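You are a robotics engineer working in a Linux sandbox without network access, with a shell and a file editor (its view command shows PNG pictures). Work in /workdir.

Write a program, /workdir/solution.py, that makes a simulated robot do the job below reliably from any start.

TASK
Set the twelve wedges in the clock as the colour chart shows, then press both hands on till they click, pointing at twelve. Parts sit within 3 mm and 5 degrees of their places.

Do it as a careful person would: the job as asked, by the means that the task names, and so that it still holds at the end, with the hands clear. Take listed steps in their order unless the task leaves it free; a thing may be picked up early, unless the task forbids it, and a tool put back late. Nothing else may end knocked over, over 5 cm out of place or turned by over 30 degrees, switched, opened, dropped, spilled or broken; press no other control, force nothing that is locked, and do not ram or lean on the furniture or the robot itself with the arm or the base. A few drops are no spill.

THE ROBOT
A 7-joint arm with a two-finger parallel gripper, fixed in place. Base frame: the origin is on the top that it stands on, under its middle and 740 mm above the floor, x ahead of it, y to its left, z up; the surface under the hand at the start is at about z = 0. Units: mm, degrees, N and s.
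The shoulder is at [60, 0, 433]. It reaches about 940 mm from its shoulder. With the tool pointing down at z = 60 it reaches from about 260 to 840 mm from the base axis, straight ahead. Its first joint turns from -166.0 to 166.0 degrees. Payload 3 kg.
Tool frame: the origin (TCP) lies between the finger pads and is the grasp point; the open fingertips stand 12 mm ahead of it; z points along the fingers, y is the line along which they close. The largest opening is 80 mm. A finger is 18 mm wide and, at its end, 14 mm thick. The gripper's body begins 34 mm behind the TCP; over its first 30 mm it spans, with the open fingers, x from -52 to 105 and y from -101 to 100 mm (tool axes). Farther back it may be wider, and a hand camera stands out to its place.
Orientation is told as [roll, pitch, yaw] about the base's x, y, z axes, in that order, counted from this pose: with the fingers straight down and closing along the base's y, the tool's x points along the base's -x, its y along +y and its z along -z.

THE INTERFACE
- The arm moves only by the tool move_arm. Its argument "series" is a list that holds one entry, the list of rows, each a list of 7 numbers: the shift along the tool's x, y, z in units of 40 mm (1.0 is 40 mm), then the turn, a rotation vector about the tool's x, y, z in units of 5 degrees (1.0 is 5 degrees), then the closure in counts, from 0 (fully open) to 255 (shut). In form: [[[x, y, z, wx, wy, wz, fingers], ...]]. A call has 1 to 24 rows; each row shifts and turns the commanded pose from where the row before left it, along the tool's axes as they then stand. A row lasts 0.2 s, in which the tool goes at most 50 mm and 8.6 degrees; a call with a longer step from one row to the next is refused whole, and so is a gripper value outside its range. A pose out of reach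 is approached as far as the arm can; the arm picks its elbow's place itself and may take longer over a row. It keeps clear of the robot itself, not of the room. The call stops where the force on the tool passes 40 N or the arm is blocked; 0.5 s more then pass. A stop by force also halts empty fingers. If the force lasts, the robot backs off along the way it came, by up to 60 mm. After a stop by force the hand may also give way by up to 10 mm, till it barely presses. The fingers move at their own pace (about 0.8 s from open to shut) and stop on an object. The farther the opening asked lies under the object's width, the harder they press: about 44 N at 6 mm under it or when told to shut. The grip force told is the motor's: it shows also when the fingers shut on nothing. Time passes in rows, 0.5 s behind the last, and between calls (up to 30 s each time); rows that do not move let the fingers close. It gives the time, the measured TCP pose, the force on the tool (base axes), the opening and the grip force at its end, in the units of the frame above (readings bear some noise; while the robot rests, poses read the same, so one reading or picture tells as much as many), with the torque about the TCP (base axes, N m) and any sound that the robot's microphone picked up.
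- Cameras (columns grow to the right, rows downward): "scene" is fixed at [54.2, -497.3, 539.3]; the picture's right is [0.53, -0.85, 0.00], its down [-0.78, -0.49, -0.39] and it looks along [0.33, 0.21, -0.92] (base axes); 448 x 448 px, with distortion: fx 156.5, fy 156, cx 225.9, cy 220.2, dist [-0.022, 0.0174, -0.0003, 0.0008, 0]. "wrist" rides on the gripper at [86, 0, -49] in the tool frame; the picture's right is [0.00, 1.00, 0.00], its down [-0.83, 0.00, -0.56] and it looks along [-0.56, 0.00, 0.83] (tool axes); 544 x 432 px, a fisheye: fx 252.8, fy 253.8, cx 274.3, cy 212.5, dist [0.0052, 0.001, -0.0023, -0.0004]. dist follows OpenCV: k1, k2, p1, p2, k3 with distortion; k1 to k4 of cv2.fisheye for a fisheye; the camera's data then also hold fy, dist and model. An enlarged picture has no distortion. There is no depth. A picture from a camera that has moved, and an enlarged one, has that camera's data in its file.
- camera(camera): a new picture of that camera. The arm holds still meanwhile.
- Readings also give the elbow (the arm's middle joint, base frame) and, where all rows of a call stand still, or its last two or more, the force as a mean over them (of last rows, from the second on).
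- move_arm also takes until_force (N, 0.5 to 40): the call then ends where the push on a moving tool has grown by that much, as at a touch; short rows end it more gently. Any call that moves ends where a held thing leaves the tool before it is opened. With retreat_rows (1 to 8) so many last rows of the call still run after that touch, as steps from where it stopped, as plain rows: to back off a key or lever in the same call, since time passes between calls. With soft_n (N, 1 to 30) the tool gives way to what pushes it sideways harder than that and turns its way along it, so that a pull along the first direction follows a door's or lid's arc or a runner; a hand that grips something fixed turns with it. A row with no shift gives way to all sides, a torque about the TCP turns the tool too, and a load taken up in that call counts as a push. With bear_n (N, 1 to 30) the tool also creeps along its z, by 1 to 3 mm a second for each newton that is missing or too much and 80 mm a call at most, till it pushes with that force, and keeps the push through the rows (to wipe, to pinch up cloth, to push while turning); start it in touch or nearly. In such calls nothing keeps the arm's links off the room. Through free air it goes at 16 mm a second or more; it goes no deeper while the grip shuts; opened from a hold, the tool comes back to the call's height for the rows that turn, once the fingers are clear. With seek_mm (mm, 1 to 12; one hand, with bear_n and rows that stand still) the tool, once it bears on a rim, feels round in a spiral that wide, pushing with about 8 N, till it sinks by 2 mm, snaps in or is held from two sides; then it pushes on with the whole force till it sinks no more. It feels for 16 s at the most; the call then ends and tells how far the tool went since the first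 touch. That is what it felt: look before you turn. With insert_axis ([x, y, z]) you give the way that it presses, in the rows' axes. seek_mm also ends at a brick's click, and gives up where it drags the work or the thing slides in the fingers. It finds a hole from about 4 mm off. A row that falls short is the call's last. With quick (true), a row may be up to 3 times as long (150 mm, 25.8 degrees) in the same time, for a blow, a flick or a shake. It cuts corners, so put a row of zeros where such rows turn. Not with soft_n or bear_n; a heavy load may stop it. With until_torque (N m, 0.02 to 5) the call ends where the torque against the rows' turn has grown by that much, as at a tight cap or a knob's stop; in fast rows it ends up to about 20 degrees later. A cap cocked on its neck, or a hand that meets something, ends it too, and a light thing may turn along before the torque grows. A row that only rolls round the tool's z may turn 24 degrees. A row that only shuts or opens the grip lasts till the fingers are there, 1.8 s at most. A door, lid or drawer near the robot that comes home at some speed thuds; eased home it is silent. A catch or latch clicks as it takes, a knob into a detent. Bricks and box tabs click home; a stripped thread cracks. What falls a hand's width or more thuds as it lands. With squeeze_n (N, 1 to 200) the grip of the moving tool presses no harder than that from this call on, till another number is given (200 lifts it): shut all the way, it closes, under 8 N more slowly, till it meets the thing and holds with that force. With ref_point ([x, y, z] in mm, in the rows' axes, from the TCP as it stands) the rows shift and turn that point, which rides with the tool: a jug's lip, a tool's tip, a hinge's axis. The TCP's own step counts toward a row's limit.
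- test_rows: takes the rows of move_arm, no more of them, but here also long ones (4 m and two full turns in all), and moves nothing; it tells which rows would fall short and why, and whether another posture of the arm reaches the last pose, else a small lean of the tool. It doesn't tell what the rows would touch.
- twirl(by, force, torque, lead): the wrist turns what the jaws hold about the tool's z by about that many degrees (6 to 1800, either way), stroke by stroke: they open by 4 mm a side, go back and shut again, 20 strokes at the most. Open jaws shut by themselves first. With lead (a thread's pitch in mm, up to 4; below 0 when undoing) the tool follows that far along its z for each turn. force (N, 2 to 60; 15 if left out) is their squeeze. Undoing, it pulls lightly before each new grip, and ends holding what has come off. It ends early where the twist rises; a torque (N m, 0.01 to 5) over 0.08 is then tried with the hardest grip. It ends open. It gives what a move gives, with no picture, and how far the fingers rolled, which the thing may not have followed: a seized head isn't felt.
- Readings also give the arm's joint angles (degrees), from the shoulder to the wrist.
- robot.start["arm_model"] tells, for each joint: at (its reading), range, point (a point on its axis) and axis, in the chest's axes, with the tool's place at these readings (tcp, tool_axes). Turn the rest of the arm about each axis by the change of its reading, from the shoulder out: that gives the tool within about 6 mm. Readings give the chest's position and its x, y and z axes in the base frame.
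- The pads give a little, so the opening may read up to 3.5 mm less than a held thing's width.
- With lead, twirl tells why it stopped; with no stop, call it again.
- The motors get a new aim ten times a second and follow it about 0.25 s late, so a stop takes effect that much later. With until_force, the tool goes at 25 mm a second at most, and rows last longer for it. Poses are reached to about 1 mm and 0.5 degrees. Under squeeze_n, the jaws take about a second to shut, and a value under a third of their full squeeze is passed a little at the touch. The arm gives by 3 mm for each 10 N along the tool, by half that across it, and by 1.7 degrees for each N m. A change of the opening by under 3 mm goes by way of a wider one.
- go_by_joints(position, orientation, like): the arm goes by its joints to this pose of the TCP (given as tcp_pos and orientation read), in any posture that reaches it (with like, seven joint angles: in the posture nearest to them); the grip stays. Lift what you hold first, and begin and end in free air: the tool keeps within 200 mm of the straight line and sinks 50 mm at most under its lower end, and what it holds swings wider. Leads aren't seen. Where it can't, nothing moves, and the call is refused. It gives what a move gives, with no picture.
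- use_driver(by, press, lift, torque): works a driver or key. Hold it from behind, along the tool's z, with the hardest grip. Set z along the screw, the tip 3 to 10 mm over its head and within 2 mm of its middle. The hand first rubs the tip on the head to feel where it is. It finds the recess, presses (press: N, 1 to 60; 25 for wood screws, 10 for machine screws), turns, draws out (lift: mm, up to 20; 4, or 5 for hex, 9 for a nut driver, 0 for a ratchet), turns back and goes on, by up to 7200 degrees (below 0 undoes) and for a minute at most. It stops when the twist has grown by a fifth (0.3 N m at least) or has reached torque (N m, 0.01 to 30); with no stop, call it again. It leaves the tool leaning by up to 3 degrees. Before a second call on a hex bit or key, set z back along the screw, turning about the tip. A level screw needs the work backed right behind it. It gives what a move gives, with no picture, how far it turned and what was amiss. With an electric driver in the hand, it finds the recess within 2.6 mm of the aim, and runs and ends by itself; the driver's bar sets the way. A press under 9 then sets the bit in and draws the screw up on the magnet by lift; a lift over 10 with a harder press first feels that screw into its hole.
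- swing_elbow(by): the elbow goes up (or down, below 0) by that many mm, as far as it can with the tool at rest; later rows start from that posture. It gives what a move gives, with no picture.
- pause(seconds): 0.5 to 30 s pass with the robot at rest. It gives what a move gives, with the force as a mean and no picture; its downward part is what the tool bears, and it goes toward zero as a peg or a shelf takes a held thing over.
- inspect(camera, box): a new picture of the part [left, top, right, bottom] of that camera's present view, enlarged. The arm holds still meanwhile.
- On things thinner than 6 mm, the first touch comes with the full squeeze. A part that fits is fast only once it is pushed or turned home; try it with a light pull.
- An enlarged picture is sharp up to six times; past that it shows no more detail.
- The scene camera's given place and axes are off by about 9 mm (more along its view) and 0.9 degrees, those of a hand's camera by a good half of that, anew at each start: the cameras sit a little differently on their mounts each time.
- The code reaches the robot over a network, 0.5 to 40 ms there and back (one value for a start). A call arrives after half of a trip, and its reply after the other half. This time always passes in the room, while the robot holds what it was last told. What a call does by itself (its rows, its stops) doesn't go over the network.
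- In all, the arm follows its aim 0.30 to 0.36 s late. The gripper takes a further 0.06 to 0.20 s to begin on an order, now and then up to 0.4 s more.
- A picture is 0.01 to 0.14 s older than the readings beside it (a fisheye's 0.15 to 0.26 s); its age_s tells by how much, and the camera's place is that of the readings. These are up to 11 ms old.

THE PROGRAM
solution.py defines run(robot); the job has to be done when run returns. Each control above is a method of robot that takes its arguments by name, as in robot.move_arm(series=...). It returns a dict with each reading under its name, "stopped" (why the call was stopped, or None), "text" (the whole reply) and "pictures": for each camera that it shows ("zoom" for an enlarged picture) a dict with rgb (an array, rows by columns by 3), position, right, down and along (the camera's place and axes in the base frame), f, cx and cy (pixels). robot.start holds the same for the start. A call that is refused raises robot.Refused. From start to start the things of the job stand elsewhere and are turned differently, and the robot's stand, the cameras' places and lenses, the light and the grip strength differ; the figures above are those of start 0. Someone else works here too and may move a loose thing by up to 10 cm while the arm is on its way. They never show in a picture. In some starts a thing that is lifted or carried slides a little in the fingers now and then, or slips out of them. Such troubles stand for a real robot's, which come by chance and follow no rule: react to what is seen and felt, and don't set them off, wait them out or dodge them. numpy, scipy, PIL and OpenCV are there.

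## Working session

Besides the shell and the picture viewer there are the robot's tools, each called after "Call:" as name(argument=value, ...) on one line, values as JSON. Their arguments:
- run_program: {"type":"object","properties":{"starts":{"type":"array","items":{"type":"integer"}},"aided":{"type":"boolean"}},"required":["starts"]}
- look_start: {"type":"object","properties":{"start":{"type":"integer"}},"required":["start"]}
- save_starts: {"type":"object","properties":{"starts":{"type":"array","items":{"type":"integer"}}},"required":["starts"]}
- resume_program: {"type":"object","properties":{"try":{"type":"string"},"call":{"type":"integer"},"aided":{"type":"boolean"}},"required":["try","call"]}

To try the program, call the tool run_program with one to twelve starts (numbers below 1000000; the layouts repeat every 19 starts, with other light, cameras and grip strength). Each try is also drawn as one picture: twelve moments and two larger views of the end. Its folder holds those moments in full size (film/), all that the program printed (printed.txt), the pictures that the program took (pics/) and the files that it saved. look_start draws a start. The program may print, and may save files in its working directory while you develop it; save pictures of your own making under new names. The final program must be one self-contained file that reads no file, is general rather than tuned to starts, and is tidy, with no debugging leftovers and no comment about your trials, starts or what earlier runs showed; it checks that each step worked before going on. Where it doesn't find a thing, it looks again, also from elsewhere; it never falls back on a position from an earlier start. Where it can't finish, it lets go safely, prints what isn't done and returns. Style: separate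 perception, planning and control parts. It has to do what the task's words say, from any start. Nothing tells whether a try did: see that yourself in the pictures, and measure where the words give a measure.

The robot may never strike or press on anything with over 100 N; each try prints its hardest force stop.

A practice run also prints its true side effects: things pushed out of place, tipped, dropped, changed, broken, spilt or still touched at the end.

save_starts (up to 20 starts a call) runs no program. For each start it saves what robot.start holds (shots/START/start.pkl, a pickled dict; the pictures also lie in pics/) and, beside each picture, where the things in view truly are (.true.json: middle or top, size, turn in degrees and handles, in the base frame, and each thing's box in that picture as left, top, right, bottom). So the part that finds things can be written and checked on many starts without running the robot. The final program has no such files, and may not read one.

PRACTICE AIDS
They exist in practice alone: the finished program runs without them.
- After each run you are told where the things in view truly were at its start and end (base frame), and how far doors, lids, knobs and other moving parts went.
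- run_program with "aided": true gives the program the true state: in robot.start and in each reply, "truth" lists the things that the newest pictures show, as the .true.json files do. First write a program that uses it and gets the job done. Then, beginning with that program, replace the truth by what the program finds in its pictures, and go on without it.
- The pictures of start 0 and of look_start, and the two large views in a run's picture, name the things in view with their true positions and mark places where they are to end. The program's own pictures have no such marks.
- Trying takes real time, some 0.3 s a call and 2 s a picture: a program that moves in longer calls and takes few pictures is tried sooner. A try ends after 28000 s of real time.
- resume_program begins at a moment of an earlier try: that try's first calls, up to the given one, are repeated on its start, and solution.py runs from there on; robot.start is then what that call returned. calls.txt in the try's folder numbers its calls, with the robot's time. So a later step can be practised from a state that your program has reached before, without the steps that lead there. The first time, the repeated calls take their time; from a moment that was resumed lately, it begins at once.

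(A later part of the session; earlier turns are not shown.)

```bash
cd /workdir && echo '{}' > dev.json && cat src/10_geometry.py && sed -n 312,366p src/40_control.py
```

```text
"""Sets the twelve wedges of the clock as the colour chart shows and presses both hands on.

The file has four parts: geometry (frames, solids, the shapes of the things), perception
(pictures to poses and colours), planning (postures, clearances, grips, paths) and control
(the arm's moves and the job itself). Lengths are in mm, angles in degrees, poses are 4 x 4.
"""
import contextlib
import itertools
import re
from collections import Counter
from dataclasses import dataclass, field, replace
from functools import cached_property, lru_cache

import cv2
import numpy as np
from scipy import ndimage
from scipy.optimize import linear_sum_assignment, minimize
from scipy.spatial import ConvexHull
from scipy.spatial.transform import Rotation

# ======================================================================================
# Geometry
# ======================================================================================

X, Y, Z = np.eye(3)


def unit(vectors):
    return vectors / (np.linalg.norm(vectors, axis=-1, keepdims=True) + 1e-12)


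def dot(a, b):
    return np.einsum("...i,...i->...", a, b)


def turn(axis, degrees):
    """Rotation matrix about a unit axis."""
    return cv2.Rodrigues(np.radians(degrees) * np.asarray(axis, float))[0]


def rotation_vector(matrix):
    return Rotation.from_matrix(matrix).as_rotvec(degrees=True)


def angle_between(a, b):
    return float(np.degrees(np.arccos(np.clip(dot(unit(a), unit(b)), -1, 1))))


def frame(rotation=np.eye(3), origin=(0, 0, 0)):
    pose = np.eye(4)
    pose[:3, :3], pose[:3, 3] = rotation, origin
    return pose


def level_frame(x, y, z, yaw):
    return frame(turn(Z, yaw), (x, y, z))


def inverse(pose):
    return frame(pose[:3, :3].T, -pose[:3, :3].T @ pose[:3, 3])


def apply(pose, points):
    return np.asarray(points) @ pose[:3, :3].T + pose[:3, 3]


def shifted(pose, offset):
    return frame(pose[:3, :3], pose[:3, 3] + offset)


def nudge(twist):
    """The small pose made of a shift (mm) and a rotation vector (radians)."""
    return frame(cv2.Rodrigues(np.array(twist[3:], float))[0], twist[:3])


def twist_of(pose):
    return np.r_[pose[:3, 3], np.radians(rotation_vector(pose[:3, :3]))]


def blend(a, b, share):
    """The pose that lies the given share of the way from a to b."""
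    return a @ nudge(share * twist_of(inverse(a) @ b))


def is_near(a, b, distance, degrees):
    error = inverse(a) @ b
    return np.linalg.norm(error[:3, 3]) < distance and np.linalg.norm(rotation_vector(error[:3, :3])) < degrees


def circle(radius, count=24):
    angles = np.arange(count) * 2 * np.pi / count
    return radius * np.c_[np.cos(angles), np.sin(angles)]


def at_height(points, z):
    points = np.asarray(points, float)
    return np.concatenate([points, np.full(points.shape[:-1] + (1,), z)], axis=-1)


class Solid:
    """A convex body."""

    def __init__(self, corners, planes=None):
        self.corners = np.asarray(corners, float)
        if planes is None:
            planes = np.unique(ConvexHull(self.corners).equations.round(5), axis=0)
        self.planes = planes

    @classmethod
    def box(cls, xs, ys, zs):
        return cls(list(itertools.product(xs, ys, zs)))

    @classmethod
    def prism(cls, polygon, bottom, top):
        return cls(np.r_[at_height(polygon, bottom), at_height(polygon, top)])

    def placed(self, pose):
        normals = self.planes[:, :3] @ pose[:3, :3].T
        planes = np.c_[normals, self.planes[:, 3] - normals @ pose[:3, 3]]
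        return Solid(apply(pose, self.corners), planes)

    def grown(self, by):
        return Solid(self.corners, self.planes - [0, 0, 0, by])

    def distance(self, points):
        """A lower bound of each point's distance; below zero inside."""
        return (self.planes[:, :3] @ points.T + self.planes[:, 3:]).max(axis=0)

    def hides(self, eye, points):
        """For each point, whether the body lies between it and the eye."""
        height = self.planes[:, :3] @ eye + self.planes[:, 3]
        rate = self.planes[:, :3] @ (points - eye).T
        rate[np.abs(rate) < 1e-9] = 1e-9
        crossing = -height[:, None] / rate
        enter = np.where(rate < 0, crossing, 0).max(axis=0)
        leave = np.where(rate > 0, crossing, 1).min(axis=0)
        return np.maximum(enter, 0) < np.minimum(leave, 1)

    def skin(self, spacing):
        """Points spread over the surface."""
        points = []
        for triangle in self.corners[ConvexHull(self.corners).simplices]:
            longest = np.linalg.norm(triangle - np.roll(triangle, 1, axis=0), axis=1).max()
            n = int(np.ceil(longest / spacing))
            shares = [(i, j, n - i - j) for i in range(n + 1) for j in range(n + 1 - i)]
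            points.append(np.array(shares) @ triangle / n)
        points = np.concatenate([self.corners] + points)
        on_edge = (np.abs(points @ self.planes[:, :3].T + self.planes[:, 3]) < 0.01).sum(axis=1)
        points = points[np.argsort(-on_edge, kind="stable")]
        return points[np.unique(np.round(points / spacing), axis=0, return_index=True)[1]]


class Outline:
    """Points along the edges of a thing, by which it is matched with pictures.

    Each point has its edge's direction, the normals of the two faces that meet there, the
    edge's rounding, a weight for where it bounds the thing in the picture (rim), one for where
    it runs across it (crease), and whether the picture is darker on its outer side (shade).
    """

    def __init__(self, table):
        self.table = np.asarray(table, float).reshape(-1, 16)
        self.points, self.along, self.first, self.second = np.split(self.table[:, :12], 4, axis=1)
        self.rounding, self.rim, self.crease, self.shade = self.table[:, 12:].T

    def __add__(self, other):
        return Outline(np.r_[self.table, other.table])

    def placed(self, pose, weight=1.0):
        axes = [v @ pose[:3, :3].T for v in (self.along, self.first, self.second)]
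        rest = self.table[:, 12:] * [1, weight, weight, 1]
        return Outline(np.hstack([apply(pose, self.points), *axes, rest]))

    @classmethod
    def line(cls, a, b, first, second, spacing, rounding=0.0, rim=1.0, crease=1.0, shade=0.0):
        count = max(1, round(np.linalg.norm(b - a) / spacing) - 1)
        return cls([[*(a + share * (b - a)), *unit(b - a), *first, *second, rounding, rim, crease, shade]
                    for share in np.arange(1, count + 1) / (count + 1)])

    @classmethod
    def loop(cls, polygon, z, face, spacing, **style):
        """The edges of a level face that looks up (face 1) or down (-1); corners go anticlockwise."""
        corners = at_height(polygon, z)
        return sum((cls.line(a, b, face * Z, unit(np.cross(b - a, Z)), spacing, **style)
                    for a, b in zip(corners, np.roll(corners, -1, axis=0))), cls([]))

    @classmethod
    def prism(cls, polygon, bottom, top, spacing, smooth=False, **style):
        edges = cls.loop(polygon, top, 1, spacing, **style) + cls.loop(polygon, bottom, -1, spacing, **style)
        sides = unit(np.cross(at_height(np.roll(polygon, -1, axis=0) - polygon, 0), Z))
        style = dict(style, crease=0.0) if smooth else style
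        for corner, before, after in zip(polygon, np.roll(sides, 1, axis=0), sides):
            edges += cls.line(np.r_[corner, bottom], np.r_[corner, top], before, after, spacing, **style)
        return edges


def trapezoid(near, far, near_half, far_half):
    return np.array([[near, -near_half], [far, -far_half], [far, far_half], [near, near_half]])


@dataclass(eq=False)
class Shape:
    """A kind of part: its solids, its outline, and the rotations that leave it unchanged."""
    name: str
    solids: list
    outline: Outline
    middle: np.ndarray
    symmetries: tuple = (np.eye(4),)

    def __post_init__(self):
        self.corners = np.concatenate([solid.corners for solid in self.solids])


# A wedge's origin is its middle, with x from the narrow end to the wide one.
WEDGE_LENGTH, WEDGE_HEIGHT, WEDGE_NARROW, WEDGE_WIDE = 43.7, 22.0, 19.4, 35.6
WEDGE_FACE = trapezoid(-WEDGE_LENGTH / 2, WEDGE_LENGTH / 2, WEDGE_NARROW / 2, WEDGE_WIDE / 2)
WEDGE = Shape("wedge", [Solid.prism(WEDGE_FACE, -11, 11)],
              Outline.prism(trapezoid(-20.85, 20.85, 8.87, 16.6), -10, 10, 3.0, rounding=1.0, crease=0.5),
              np.zeros(3), (np.eye(4), frame(turn(X, 180))))

# A clock hand's origin is the middle of its hub's underside, with x along the blade.
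HUB_RADIUS, HUB_HEIGHT, HUB_BEVEL, BLADE_HEIGHT = 9.0, 12.0, 0.4, 1.9


def clock_hand(name, shoulder, half_width, tip, top_ring):
    blade = np.array([[8.3, -3.0], [shoulder, -half_width], [tip, 0], [shoulder, half_width], [8.3, 3.0]])
    outline = (Outline.prism(circle(HUB_RADIUS - HUB_BEVEL), 0, HUB_HEIGHT, 2.0, smooth=True, crease=0.2)
               + Outline.loop(circle(top_ring, 16), HUB_HEIGHT, 1, 3.0, rim=0.2, crease=0.2)
               + Outline.prism(blade, 0, BLADE_HEIGHT, 2.0, crease=0.0))
    solids = [Solid.prism(circle(HUB_RADIUS, 12), 0, HUB_HEIGHT), Solid.prism(blade, 0, BLADE_HEIGHT)]
    return Shape(name, solids, outline, HUB_HEIGHT / 2 * Z)


HOUR_HAND = clock_hand("hour hand", 25.0, 6.25, 35.6, 4.2)
MINUTE_HAND = clock_hand("minute hand", 34.4, 4.0, 48.6, 7.0)

# The dial's origin is on the table under its post, with x towards twelve.
HOURS = range(1, 13)
DIAL_RADIUS, DIAL_FACE, POCKET_FLOOR, POCKET_RADIUS, NUMERAL_RADIUS = 128.0, 26.0, 20.0, 92.95, 56.0
NUT_TOP, SLEEVE_TOP, PIN_TOP, SLEEVE_RADIUS = 29.0, 41.0, 50.0, 4.0
DIAL_BODY = Solid.prism(circle(DIAL_RADIUS + 1), 0, DIAL_FACE)
DIAL_POST = Solid.prism(circle(SLEEVE_RADIUS + 0.2, 8), DIAL_FACE, PIN_TOP)
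DIAL_RIM = Outline.loop(circle(DIAL_RADIUS - 1.1, 90), DIAL_FACE, 1, 9.0, rim=0.3, crease=0.0)
POCKET_RIM = Outline.loop(trapezoid(70.66, 115.2, 10.3, 18.23)[::-1], DIAL_FACE, 1, 4.0, shade=1.0)
POST_OUTLINE = (Outline.prism(circle(SLEEVE_RADIUS, 16), NUT_TOP, SLEEVE_TOP, 2.0, smooth=True, crease=0.3)
                + Outline.prism(circle(2.0, 12), SLEEVE_TOP, PIN_TOP, 2.0, smooth=True, crease=0.0))
POST = Shape("dial", [DIAL_POST], POST_OUTLINE, (NUT_TOP + SLEEVE_TOP) / 2 * Z)


def hour_frame(hour):
    return level_frame(0, 0, 0, -30 * hour)


def pocket_seat(hour):
    """Where the wedge of that hour belongs, in the dial's frame."""
    return hour_frame(hour) @ frame(origin=(POCKET_RADIUS, 0, POCKET_FLOOR + WEDGE_HEIGHT / 2))


# The chart is a propped card. Its origin is on the table under its middle; its printed side faces -y.
CHART_BODY = Solid([[x, y, z] for x in (-210, 210) for y, z in ((-97, 0), (-97, 4), (53, 265), (60, 265), (97, 0))])
CHART_FACE = frame(turn(X, 60), (0, -20.5, 132.5))
CHART_DIAL = CHART_FACE @ level_frame(-69.5, -17.5, 0, 90)
CHART_OUTLINE = sum((Outline.loop(trapezoid(67, 110.5, 10.7, 17.7), 0, 1, 7.0).placed(CHART_DIAL @ hour_frame(hour))
                     for hour in HOURS), Outline.loop(trapezoid(-210, 210, 150, 150), 0, 1, 15.0).placed(CHART_FACE))

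BOARD_HEIGHT, CLUTTER_HEIGHT = 8.0, 65.0

# The robot's own stand, in the base frame, and its hand, in the tool frame.
PLATE = Solid.box((-230, 145), (-129, 215), (65, 100))
PEDESTAL = Solid.prism(circle(111), 0, 65)
COLUMN = Solid.prism(circle(74) + (60, 0), 100, 520)
POLE = Solid.prism(circle(30, 8) + (-185, 178), 100, 1200)
STAND = [PLATE, PEDESTAL, COLUMN, POLE]
UNDER_PLATE = at_height([(150, 70), (150, -70), (140, 210), (30, -145), (30, 220)], 14)  # hidden from above
DOWN = np.diag([-1.0, 1.0, -1.0])
LENS, LENS_AXIS = np.array([86.0, 0.0, -49.0]), unit(np.array([-0.56, 0.0, 0.83]))
WIDEST_GAP, FINGERTIP = 80.0, 12.0
PALM_CORNERS = (18, 60, -34), (13, 101, -34), (31, 60, -75), (22, 102, -75), (31, 60, -100), (22, 102, -100)
PALM = Solid([[sx * x, sy * y, z] for sx in (-1, 1) for sy in (-1, 1) for x, y, z in PALM_CORNERS])
GRIPPER_BODY = [PALM, Solid.box((-52, 0), (-15, 15), (-90, -45)), Solid.box((0, 106), (-15, 15), (-85, -43)),
                Solid.prism(circle(45, 12), -215, -100), Solid.box((-30, 30), (-92, 102), (-135, -100)),
                Solid.box((-30, 30), (-70, 0), (-170, -135))]


def finger_solids(gap):
    solids = []
    for side in (-1, 1):
        def ring(half_width, thickness, z):
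            return [[x, side * (gap / 2 + y), z] for x in (-half_width, half_width) for y in (0, thickness)]
        solids += [Solid(ring(9, 14, FINGERTIP) + ring(9, 14, -6)),
                   Solid(ring(9, 14, -6) + ring(14, 21, -15) + ring(14, 26, -34))]
    return solids
            seated = fit_seated(views, part.shape, scene.seat(part), screens)
            fit = seated if seated.score > max(fit.score - 0.12, 0.65) else fit
        if fit.count > 25 and fit.score > 0.65:
            part.pose, part.score = fit.pose, max(fit.score, SURE if part.score >= SURE else 0)
            scene.enter(part)
        elif fit.count > 25:
            scene.forget(part)

    def follow_dial(self, views):
        """Measures the dial anew if the pictures show it. Returns False if it is not where it was."""
        scene = self.scene
        screens = scene.large_solids() + [solid for part in scene.loose for solid in part.solids]
        if self.held:
            screens += [solid.placed(self.arm.tool @ self.in_hand).grown(1) for solid in self.held.shape.solids]
        fit = fit_dial(views, scene.dial, scene.fitted, screens)
        if fit.score < 0.7 and fit.count > 20:
            wider = fit_dial(views, scene.dial, scene.fitted, screens, (8, 6, 4, 2.5, 1.5, 1, 0.6))
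            fit = wider if wider.score > fit.score else fit
        if fit.score > 0.6 and fit.count > 20:
            scene.move_dial(frame(fit.pose[:3, :3], (*fit.pose[:2, 3], scene.dial[2, 3])))
        return fit.score > 0.6 or fit.count <= 20

    def find_dial_again(self):
        scene = self.scene
        for turned in (0, 40):
            middle = apply(scene.dial, DIAL_FACE * Z)
            views = self.views_of(middle, 260, 400, [(turned, 0), (turned + 90, 12)])
            rough = find_dial(views, scene.chart_solids(), around=middle) if views else None
            if rough is not None:
                fit = fit_dial(views, turned_to_twelve(views, rough), scene.fitted, (), (6, 4, 2.5, 1.5, 1, 0.6))
                if fit.score > 0.6:
                    return scene.move_dial(frame(fit.pose[:3, :3], (*fit.pose[:2, 3], scene.dial[2, 3])))
        raise Stuck("the dial was not found again")

    def sort_out(self):
        """Gives each wedge the hour that has its colour on the chart, and keeps the likeliest of each hand."""
        scene = self.scene
        parts, names = scene.fitted + sorted(scene.loose, key=lambda part: -part.score), set()
        wedges = [part for part in parts if part.shape is WEDGE]
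        for wedge, hour in zip(wedges, match_colours(wedges)):
            wedge.hour = hour
        for part in parts:
            if part.name in PART_NAMES and part.name not in names:
                names.add(part.name)
                scene.enter(part)
            else:
                scene.forget(part)

    def all_found(self, least_score=0.0):
        return sum(part.score >= least_score for part in self.scene.loose + self.scene.fitted) == len(PART_NAMES)

    def visit(self, spots, turned=0):
        """Examines the spots that no known part accounts for, a group at a time, until all parts are found."""
        checked = []
        while not self.all_found(SURE):
```

```bash
cd /workdir && sed -n 1,400p src/20_perception.py
```

```text
# ======================================================================================
# Perception
# ======================================================================================

TABLE_COLOUR = np.array([0.82, 1.0, 0.86])
WOOD_BRIGHTNESS, CHART_TAN = 1.6, 1.68  # against the table's green in the same light
GAMMA, CLIPPED = 2.2, 200  # a value this high may have been cut off
POINTS_PER_EDGE, RIM_INSET = 8, 0.25
CAMERA_PLAY = 1.2  # by how much the camera's told place errs from one posture of the arm to the next
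SURE = 0.8  # the score from which a part's pose is beyond doubt


class Camera:
    """What is learnt about the wrist camera: its true place on the mount, its lens and its colour cast."""

    def __init__(self):
        self.mount = np.eye(4)
        self.lens = np.zeros(3)  # errors of the principal point and of the focal length, in focal lengths
        self.balance = np.ones(3)


class Colours:
    """A picture's pixels sorted into table, wood and the rest. `light` is 1 for the lit table's green."""

    def __init__(self, rgb):
        rgb = cv2.GaussianBlur(np.asarray(rgb, np.float32), (0, 0), 0.8)
        self.hue, self.saturation, value = cv2.split(cv2.cvtColor(rgb + 2, cv2.COLOR_RGB2HSV))
        self.table = self.within(108, 160) & (self.saturation > 0.1) & (self.saturation < 0.31)
        self.wood = self.within(28, 44) & (self.saturation > 0.27) & (self.saturation < 0.55)
        levels = np.r_[value[self.table], value[self.wood] / WOOD_BRIGHTNESS]
        self.exposure = np.percentile(levels, 60) if len(levels) > 500 else 128.0
        self.light = value / self.exposure
        self.table &= self.light > 0.3
        self.wood &= self.light > 0.55
        self.ground_light = (self.light * (self.table + self.wood / WOOD_BRIGHTNESS)).astype(np.float32)
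        shade = self.within(44, 160) & (self.saturation > 0.12) & (self.saturation < 0.42) & (self.light < 1.15)
        self.other = ~(self.table | self.wood | shade)
        self.paper = (self.saturation < 0.16) & (self.light > 0.8) & ~self.table

    def within(self, low, high):
        return (self.hue - low) % 360 < high - low


def balance_on_table(views, camera):
    """Takes the colour cast out by the table's known green."""
    rgb = np.concatenate([view.rgb[view.open_pixels] for view in views]) + 2
    tint = np.log(rgb / rgb[:, 1:2])
    green = np.log(TABLE_COLOUR)
    for width in (0.2, 0.12, 0.08, 0.06):
        near = np.abs(tint - green).max(axis=1) < width
        near &= tint[:, 0] + tint[:, 2] < -0.2
        green = np.median(tint[near], axis=0) if near.any() else green
    camera.balance = TABLE_COLOUR / np.exp(green)


class View:
    """One picture, with the solids that are known to stand in its way."""

    def __init__(self, picture, camera, screens=()):
        axes = np.c_[picture["right"], picture["down"], picture["along"]]
        self.told = frame(Rotation.from_matrix(axes).as_matrix(), picture["position"])
        self.camera, self.screens = camera, list(screens)
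        self.rgb = np.asarray(picture["rgb"], np.float32)
        self.fisheye = np.asarray(picture["dist"], float) if picture.get("model") == "fisheye" else None
        self.told_focal = np.array([picture["f"], picture.get("fy", picture["f"])])
        self.told_centre = np.array([picture["cx"], picture["cy"]]) - (0 if self.fisheye is None else 0.5)

    @property
    def focal(self):
        return self.told_focal * (1 + self.camera.lens[2])

    @property
    def centre(self):
        return self.told_centre + self.told_focal * self.camera.lens[:2]

    @property
    def pose(self):
        return self.told @ self.camera.mount

    @property
    def eye(self):
        return self.pose[:3, 3]

    def project(self, points):
        local = apply(inverse(self.pose), points)
        if self.fisheye is None:
            return local[..., :2] / np.maximum(local[..., 2:], 1e-3) * self.focal + self.centre
        aside = np.linalg.norm(local[..., :2], axis=-1, keepdims=True) + 1e-9
        angle = np.arctan2(aside, local[..., 2:])
        bent = angle * np.polyval(np.r_[self.fisheye[::-1], 1], np.minimum(angle, 1.3) ** 2)
        return local[..., :2] * bent / aside * self.focal + self.centre

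    def rays(self, pixels):
        plane = (np.asarray(pixels, float) - self.centre) / self.focal
        if self.fisheye is not None:
            bent = np.linalg.norm(plane, axis=-1, keepdims=True) + 1e-9
            angle = bent / np.polyval(np.r_[self.fisheye[::-1], 1], bent ** 2)
            plane = plane * np.tan(np.minimum(angle, 1.5)) / bent
        return unit(at_height(plane, 1.0)) @ self.pose[:3, :3].T

    def meet_level(self, pixels, z):
        rays = self.rays(pixels)
        return self.eye + rays * (z - self.eye[2]) / np.minimum(rays[..., 2:], -0.05)

    def shows(self, points, border=3, screens=()):
        """For each point, whether it lies in the picture and behind no known solid."""
        pixels = self.project(points)
        seen = ((pixels > border) & (pixels < np.array(self.rgb.shape[1::-1]) - 1 - border)).all(axis=1)
        if self.fisheye is not None:
            seen &= np.linalg.norm((pixels - self.centre) / self.focal, axis=1) < 1.04
        eye = self.eye
        for solid in [*self.screens, *screens]:
            if seen.any():
                seen[seen] = ~solid.hides(eye, points[seen])
        return seen

    @cached_property
    def colours(self):
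        return Colours(self.rgb * self.camera.balance)

    @cached_property
    def open_pixels(self):
        """Mask of the pixels that look past the robot."""
        rows, columns = self.rgb.shape[:2]
        pixels = np.stack(np.meshgrid(np.arange(1.5, columns, 4), np.arange(1.5, rows, 4)), axis=-1)
        seen = self.shows(self.eye + 1500 * self.rays(pixels.reshape(-1, 2)), border=0).reshape(pixels.shape[:2])
        return np.pad((cv2.resize(seen.astype(np.float32), (columns, rows)) > 0.9)[1:-1, 1:-1], 1)

    def pixels_behind(self, solids):
        """Mask of the pixels that the solids cover."""
        mask = np.zeros(self.rgb.shape[:2], np.uint8)
        for solid in solids:
            corners = solid.corners
            points = np.concatenate([corners * (1 - share) + corner * share
                                     for corner in corners[::len(corners) // 12 + 1] for share in (0, 0.25, 0.5)])
            points = points[dot(unit(points - self.eye), self.pose[:3, 2]) > 0.2]
            if len(points) > 2:
                cv2.fillConvexPoly(mask, cv2.convexHull(self.project(points).round().astype(np.int32)), 1)
        return mask > 0

    def sample(self, image, points):
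        """The image's values where the points appear."""
        pixels = self.project(points).astype(np.float32)
        rows = pixels.reshape(len(pixels), -1, 2)
        values = [cv2.remap(image, rows[i:i + 30000], None, cv2.INTER_LINEAR, borderMode=cv2.BORDER_REPLICATE)
                  for i in range(0, len(rows), 30000)]
        return np.concatenate(values).reshape(pixels.shape[:-1] + image.shape[2:])


def robot_screens(tool, gap):
    """The parts of the robot that can hide things from the wrist camera."""
    hand = [PALM.grown(2), *(finger.grown(1) for finger in finger_solids(gap))]
    return [solid.placed(tool) for solid in hand] + [solid.grown(4) for solid in STAND]


# ---- Matching outlines with pictures -------------------------------------------------

@dataclass
class Trace:
    """An outline as found in one picture: the picture's edge lies `gap` from each point along `normal`."""
    points: np.ndarray
    normal: np.ndarray
    gap: np.ndarray
    weight: np.ndarray
    contrast: np.ndarray
    pixel: np.ndarray
    is_rim: np.ndarray

    def slopes(self, pose):
        """How the gaps close as the outline shifts and turns in the axes of that pose."""
        normal = self.normal @ pose[:3, :3]
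        return np.c_[normal, np.cross(apply(inverse(pose), self.points), normal)]

    @property
    def noise(self):
        return 0.1 + 0.6 * self.pixel

    @property
    def agreement(self):
        return self.contrast / (1 + (self.gap / (0.3 + self.pixel)) ** 4)

    def recentred(self):
        """The trace without the shift of the whole picture that the camera's play accounts for."""
        shift = solve_robustly(self.normal, [self], 1.5, np.full(3, POINTS_PER_EDGE), 0)
        return replace(self, gap=self.gap - self.normal @ unit(shift) * min(np.linalg.norm(shift), CAMERA_PLAY))


def trace_outline(view, outline, reach, screens=()):
    """Searches the picture for the edge that lies within `reach` of each visible point of the outline."""
    rays = unit(outline.points - view.eye)
    facing = -np.c_[dot(outline.first, rays), dot(outline.second, rays)]
    most, least, glossy = facing.max(axis=1), facing.min(axis=1), outline.rounding > 0
    is_rim = (most > 0) & (least <= 0.15 * glossy)
    is_crease = ~is_rim & ((least > 0.15) | (outline.shade > 0))
    normal = np.cross(outline.along, rays)
    weight = np.minimum(2 * np.linalg.norm(normal, axis=1), 1) * (is_rim * outline.rim + is_crease * outline.crease)
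    outward = unit(sum(face * (2 - face[:, 2:]) for face in (outline.first, outline.second)))
    # A glossy face seen at a slant mirrors the ground, and a lower edge lies in its own shadow.
    weight *= np.where(glossy, np.clip((most - 0.1) / 0.25, 0, 1) * (1 + 0.4 * np.minimum(outward[:, 2], 0)), 1)
    normal = unit(normal) * np.sign(dot(normal, np.where(outline.shade[:, None] > 0, outline.second, outward)))[:, None]
    points = outline.points + outline.rounding[:, None] * np.where(is_rim[:, None], normal, outward)
    keep = weight > 0.05
    keep[keep] = view.shows(points[keep], screens=screens)
    points, normal, weight = points[keep], normal[keep], weight[keep]
    if not keep.any():
        return Trace(points, normal, *[weight] * 5)

    pixel = np.linalg.norm(points - view.eye, axis=1) / view.focal[0]
    step = np.maximum(np.maximum(0.5 * pixel, 0.08), reach / 12)
    offsets = step[:, None] * np.arange(-17, 18)
    across = points[:, None] + offsets[..., None] * normal[:, None]
    aside = outline.along[keep][:, None] * np.maximum(pixel, 0.4)[:, None, None]
    profile = view.sample(view.rgb, np.stack([across - aside, across, across + aside], axis=1)).mean(axis=1)
    slope = 5 * ndimage.gaussian_filter1d(profile, 2.0, axis=1, order=1, mode="nearest")
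    strength = np.where(outline.shade[keep, None] > 0, -slope.sum(axis=2) / 3 ** 0.5, np.linalg.norm(slope, axis=2))
    is_peak = (strength >= np.roll(strength, 1, axis=1)) & (strength > np.roll(strength, -1, axis=1))
    nearness = np.exp(-0.5 * (offsets / np.maximum(reach, 2 * pixel)[:, None]) ** 2)
    merit = is_peak * np.sqrt(np.maximum(strength, 0)) * nearness
    row, best = np.arange(len(points)), merit[:, 3:-3].argmax(axis=1) + 3
    before, peak, after = (strength[row, best + i] for i in (-1, 0, 1))
    fine = np.clip(0.5 * (before - after) / np.minimum(before - 2 * peak + after, -1e-6), -0.5, 0.5)
    contrast = (merit[row, best] > 0) * peak ** 2 / (peak ** 2 + 12.0 ** 2)
    return Trace(points, normal, offsets[row, best] + fine * step, weight, contrast, pixel, is_rim[keep])


def solve_robustly(slopes, traces, reach, stiffness, strain):
    """The step that closes the traces' gaps, outliers aside, against springs that are strained already."""
    gap, noise = (np.concatenate([getattr(t, name) for t in traces]) for name in ("gap", "noise"))
    weight = np.concatenate([t.weight * t.contrast for t in traces]) / noise ** 2
    scale = np.maximum(reach / 3, 0.7 * noise)
    step = np.zeros(len(stiffness))
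    for width in (3, 2, 1, 1):
        w = weight / (1 + ((gap - slopes @ step) / (width * scale)) ** 2) ** 2
        step = np.linalg.solve(slopes.T * w @ slopes + np.diag(stiffness), slopes.T @ (w * gap) - stiffness * strain)
    return step


def springs(shifts, turns):
    """Stiffnesses for a pose that is known to so many mm and degrees along its own axes."""
    return np.r_[np.broadcast_to(shifts, 3), np.radians(np.broadcast_to(turns, 3))] ** -2.0


@dataclass
class Fit:
    """A pose, the share of the outline that the pictures confirm, and how many points were in view."""
    pose: np.ndarray
    score: float
    count: float


def fit_outline(views, outline, pose, reaches, stiffness=springs(10, 20), own=(), screens=()):
    """Moves an outline onto the edges in the pictures; `own` are solids that move with it and hide parts of it.

    Shine on a rounded edge makes a whole rim look a little inset, so that inset is solved for too.
    The points of one edge share their error, so the springs count for as many of them.
    """
    start, stiffness = pose, POINTS_PER_EDGE * np.r_[stiffness, RIM_INSET ** -2]

    def traces_at(reach):
        placed = outline.placed(pose)
        hiding = [*screens, *(solid.placed(pose).grown(-0.6) for solid in own)]
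        return [trace_outline(view, placed, reach, hiding) for view in views]

    for reach in reaches:
        traces = traces_at(reach)
        slopes = np.concatenate([np.c_[t.slopes(pose), t.is_rim] for t in traces])
        pose = pose @ nudge(solve_robustly(slopes, traces, reach, stiffness, np.r_[twist_of(inverse(start) @ pose), 0])[:6])
    traces = [trace.recentred() if len(views) > 1 else trace for trace in traces_at(0.5)]
    count = sum(t.weight.sum() for t in traces)
    return Fit(pose, sum((t.weight * t.agreement).sum() for t in traces) / max(count, 1e-6), count)


def fit_part(views, shape, pose, reaches, stiffness=springs(20, 40), screens=(), axes=np.eye(3)):
    """Fits a part's outline. The springs act at its middle, along the given axes."""
    pivot = frame(axes, apply(pose, shape.middle))
    offset = inverse(pivot) @ pose
    own = [solid.placed(offset) for solid in shape.solids] if len(shape.solids) > 1 else ()
    fit = fit_outline(views, shape.outline.placed(offset), pivot, reaches, stiffness, own, screens)
    return Fit(fit.pose @ offset, fit.score, fit.count)


# ---- The dial ------------------------------------------------------------------------

def dial_outline(fitted=()):
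    """The dial's edges, with those of the parts that are fitted to it."""
    outline = DIAL_RIM if any(part.shape is not WEDGE for part in fitted) else DIAL_RIM + POST_OUTLINE
    for hour in set(HOURS) - {part.hour for part in fitted}:
        outline += POCKET_RIM.placed(hour_frame(hour))
    for part in fitted:
        outline += part.shape.outline.placed(part.on_dial, weight=0.15)
    return outline


def fit_dial(views, dial, fitted, screens, reaches=(2.5, 1.5, 1, 0.6)):
    own = [solid.placed(part.on_dial) for part in fitted for solid in part.shape.solids] + [DIAL_BODY.grown(-1.5)]
    return fit_outline(views, dial_outline(fitted), dial, reaches, springs((20, 20, 0.01), (0.001, 0.001, 10)), own, screens)


def calibrate_on_dial(views, camera, dial):
    """Finds the camera's true mount and lens, together with the dial, from views taken all round it."""
    outline = dial_outline()
    stiffness = np.r_[springs((30, 30, 0.001), (0.001, 0.001, 10)), springs(8, 1), np.array([0.003, 0.003, 0.01]) ** -2]
    for reach in (6, 5, 4, 3, 2, 1.5, 1, 1, 0.7, 0.7):
        traces = [trace_outline(view, outline.placed(dial), reach) for view in views]
        slopes = []
        for trace, view in zip(traces, views):
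            by_mount, local = trace.slopes(view.pose), apply(inverse(view.pose), trace.points)
            by_lens = np.c_[by_mount[:, :2] * local[:, 2:], dot(by_mount[:, :2], local[:, :2])]
            slopes.append(np.c_[trace.slopes(dial), -by_mount, by_lens])
        strain = np.r_[0, 0, dial[2, 3], 0, 0, 0, twist_of(camera.mount), camera.lens]
        step = solve_robustly(np.concatenate(slopes), traces, reach, stiffness, strain)
        dial, camera.mount = dial @ nudge(step[:6]), camera.mount @ nudge(step[6:12])
        camera.lens = camera.lens + step[12:]
    return fit_outline(views, outline, dial, ())


def find_dial(views, screens, around=None):
    """The dial, up to whole hours: twelve evenly spaced patches in a disc of wood. None if there is none."""
    def face_shade(view):
        light = np.where(view.colours.wood, view.colours.light, 0.01).astype(np.float32)
        size = int(30 * view.focal[0] / view.eye[2]) | 1
        shade = np.log(light / cv2.dilate(light, np.ones((size, size), np.uint8)))
        return [np.where(view.colours.wood, np.maximum(shade, -0.5), -0.5), view.colours.wood]

    plan = PlanView(views, DIAL_FACE, face_shade, screens, around)
    shade, wood = plan.layers
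    x, y = np.meshgrid(*[np.arange(-43, 44) * plan.CELL] * 2)
    radius, wave = np.hypot(x, y), np.exp(12j * np.arctan2(y, x))

    def mean_over(layer, region, factor=1.0):
        return cv2.filter2D(layer, -1, (region * factor / region.sum()).astype(np.float32))

    pockets = (radius > 75) & (radius < 111)
    shade = np.where(plan.seen, shade + 0.25, 0).astype(np.float32)
    response = -mean_over(shade, pockets, wave.real) - 1j * mean_over(shade, pockets, wave.imag)
    merit = np.abs(response) * mean_over(wood, radius < 45) * mean_over(wood, (radius > 117) & (radius < 125))
    best = np.unravel_index(merit.argmax(), merit.shape)
    if merit[best] < 0.015:
        return None
    return level_frame(*plan.points[best][:2], 0, np.degrees(np.angle(response[best])) / 12)


def turned_to_twelve(views, dial):
    """The dial's frame turned by whole hours so that its numerals read right."""
    scale, half = 3, 210
    numerals = np.zeros((2 * half, 2 * half), np.uint8)
    for hour in HOURS:
        (width, height), _ = cv2.getTextSize(str(hour), cv2.FONT_HERSHEY_SIMPLEX, 1.55, 5)
        up, left = apply(hour_frame(hour), NUMERAL_RADIUS * scale * X)[:2]
        corner = int(half - left - width / 2), int(half - up + height / 2)
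        cv2.putText(numerals, str(hour), corner, cv2.FONT_HERSHEY_SIMPLEX, 1.55, 255, 5)
    left, up = np.meshgrid(*[(half - np.arange(2 * half)) / scale] * 2)
    ring = np.abs(np.hypot(left, up) - NUMERAL_RADIUS) < 11
    wanted = cv2.GaussianBlur(numerals.astype(np.float32), (0, 0), scale)[ring]
    face = at_height(np.c_[up[ring], left[ring]], DIAL_FACE)
    matches = np.zeros(12)
    for view in views:
        grey = view.rgb[..., 0] + 2
        size = int(5 * view.focal[0] / (view.eye[2] - DIAL_FACE)) | 1
        ink = 1 - grey / cv2.morphologyEx(grey, cv2.MORPH_CLOSE, np.ones((size, size), np.uint8))
        ink = cv2.GaussianBlur(ink * view.open_pixels, (0, 0), size / 5)
        matches += [view.sample(ink, apply(dial @ hour_frame(hour), face)) @ (wanted - wanted.mean()) for hour in HOURS]
    return dial @ hour_frame(HOURS[matches.argmax()])


# ---- The table and what stands on it -------------------------------------------------

class PlanView:
    """Layers made from several pictures, laid on one level and averaged."""
    CELL = 3.0

    def __init__(self, views, z, layers_of, screens=(), around=None):
        low, high = ((-450, -1150), (1150, 1150)) if around is None else (around[:2] - 330, around[:2] + 330)
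        self.points = at_height(np.stack(np.meshgrid(*map(np.arange, low, high, [self.CELL] * 2)), axis=-1), z)
        total, weights = 0.0, 1e-6
        for view in views:
            clear = view.open_pixels & ~view.pixels_behind(screens)
            values = view.sample(np.dstack([clear, *layers_of(view)]).astype(np.float32), self.points)
            weight = (values[..., 0] > 0.99) * (500 / np.linalg.norm(self.points - view.eye, axis=-1)) ** 4
            total, weights = total + weight[..., None] * values[..., 1:], weights + weight
        self.layers = list(np.moveaxis(total / weights[..., None], -1, 0).astype(np.float32))
        self.seen = weights > 1e-3

    def opened(self, mask, width):
        disc = cv2.getStructuringElement(cv2.MORPH_ELLIPSE, (int(width / self.CELL) | 1,) * 2)
        return cv2.morphologyEx(mask.astype(np.uint8), cv2.MORPH_OPEN, disc) > 0

    def patches(self, mask, least_area):
        """The convex outlines of the mask's patches, the largest first."""
        count, labels, stats, _ = cv2.connectedComponentsWithStats(mask.astype(np.uint8))
        areas = stats[:, cv2.CC_STAT_AREA] * self.CELL ** 2
        return [cv2.convexHull(self.points[labels == i][:, :2].astype(np.float32))[:, 0]
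                for i in sorted(range(1, count), key=lambda i: -areas[i]) if areas[i] > least_area]

    def inside(self, polygon, by):
        solid = Solid.prism(polygon, -1000, 1000)
        return solid.distance(self.points.reshape(-1, 3)).reshape(self.seen.shape) < -by
```

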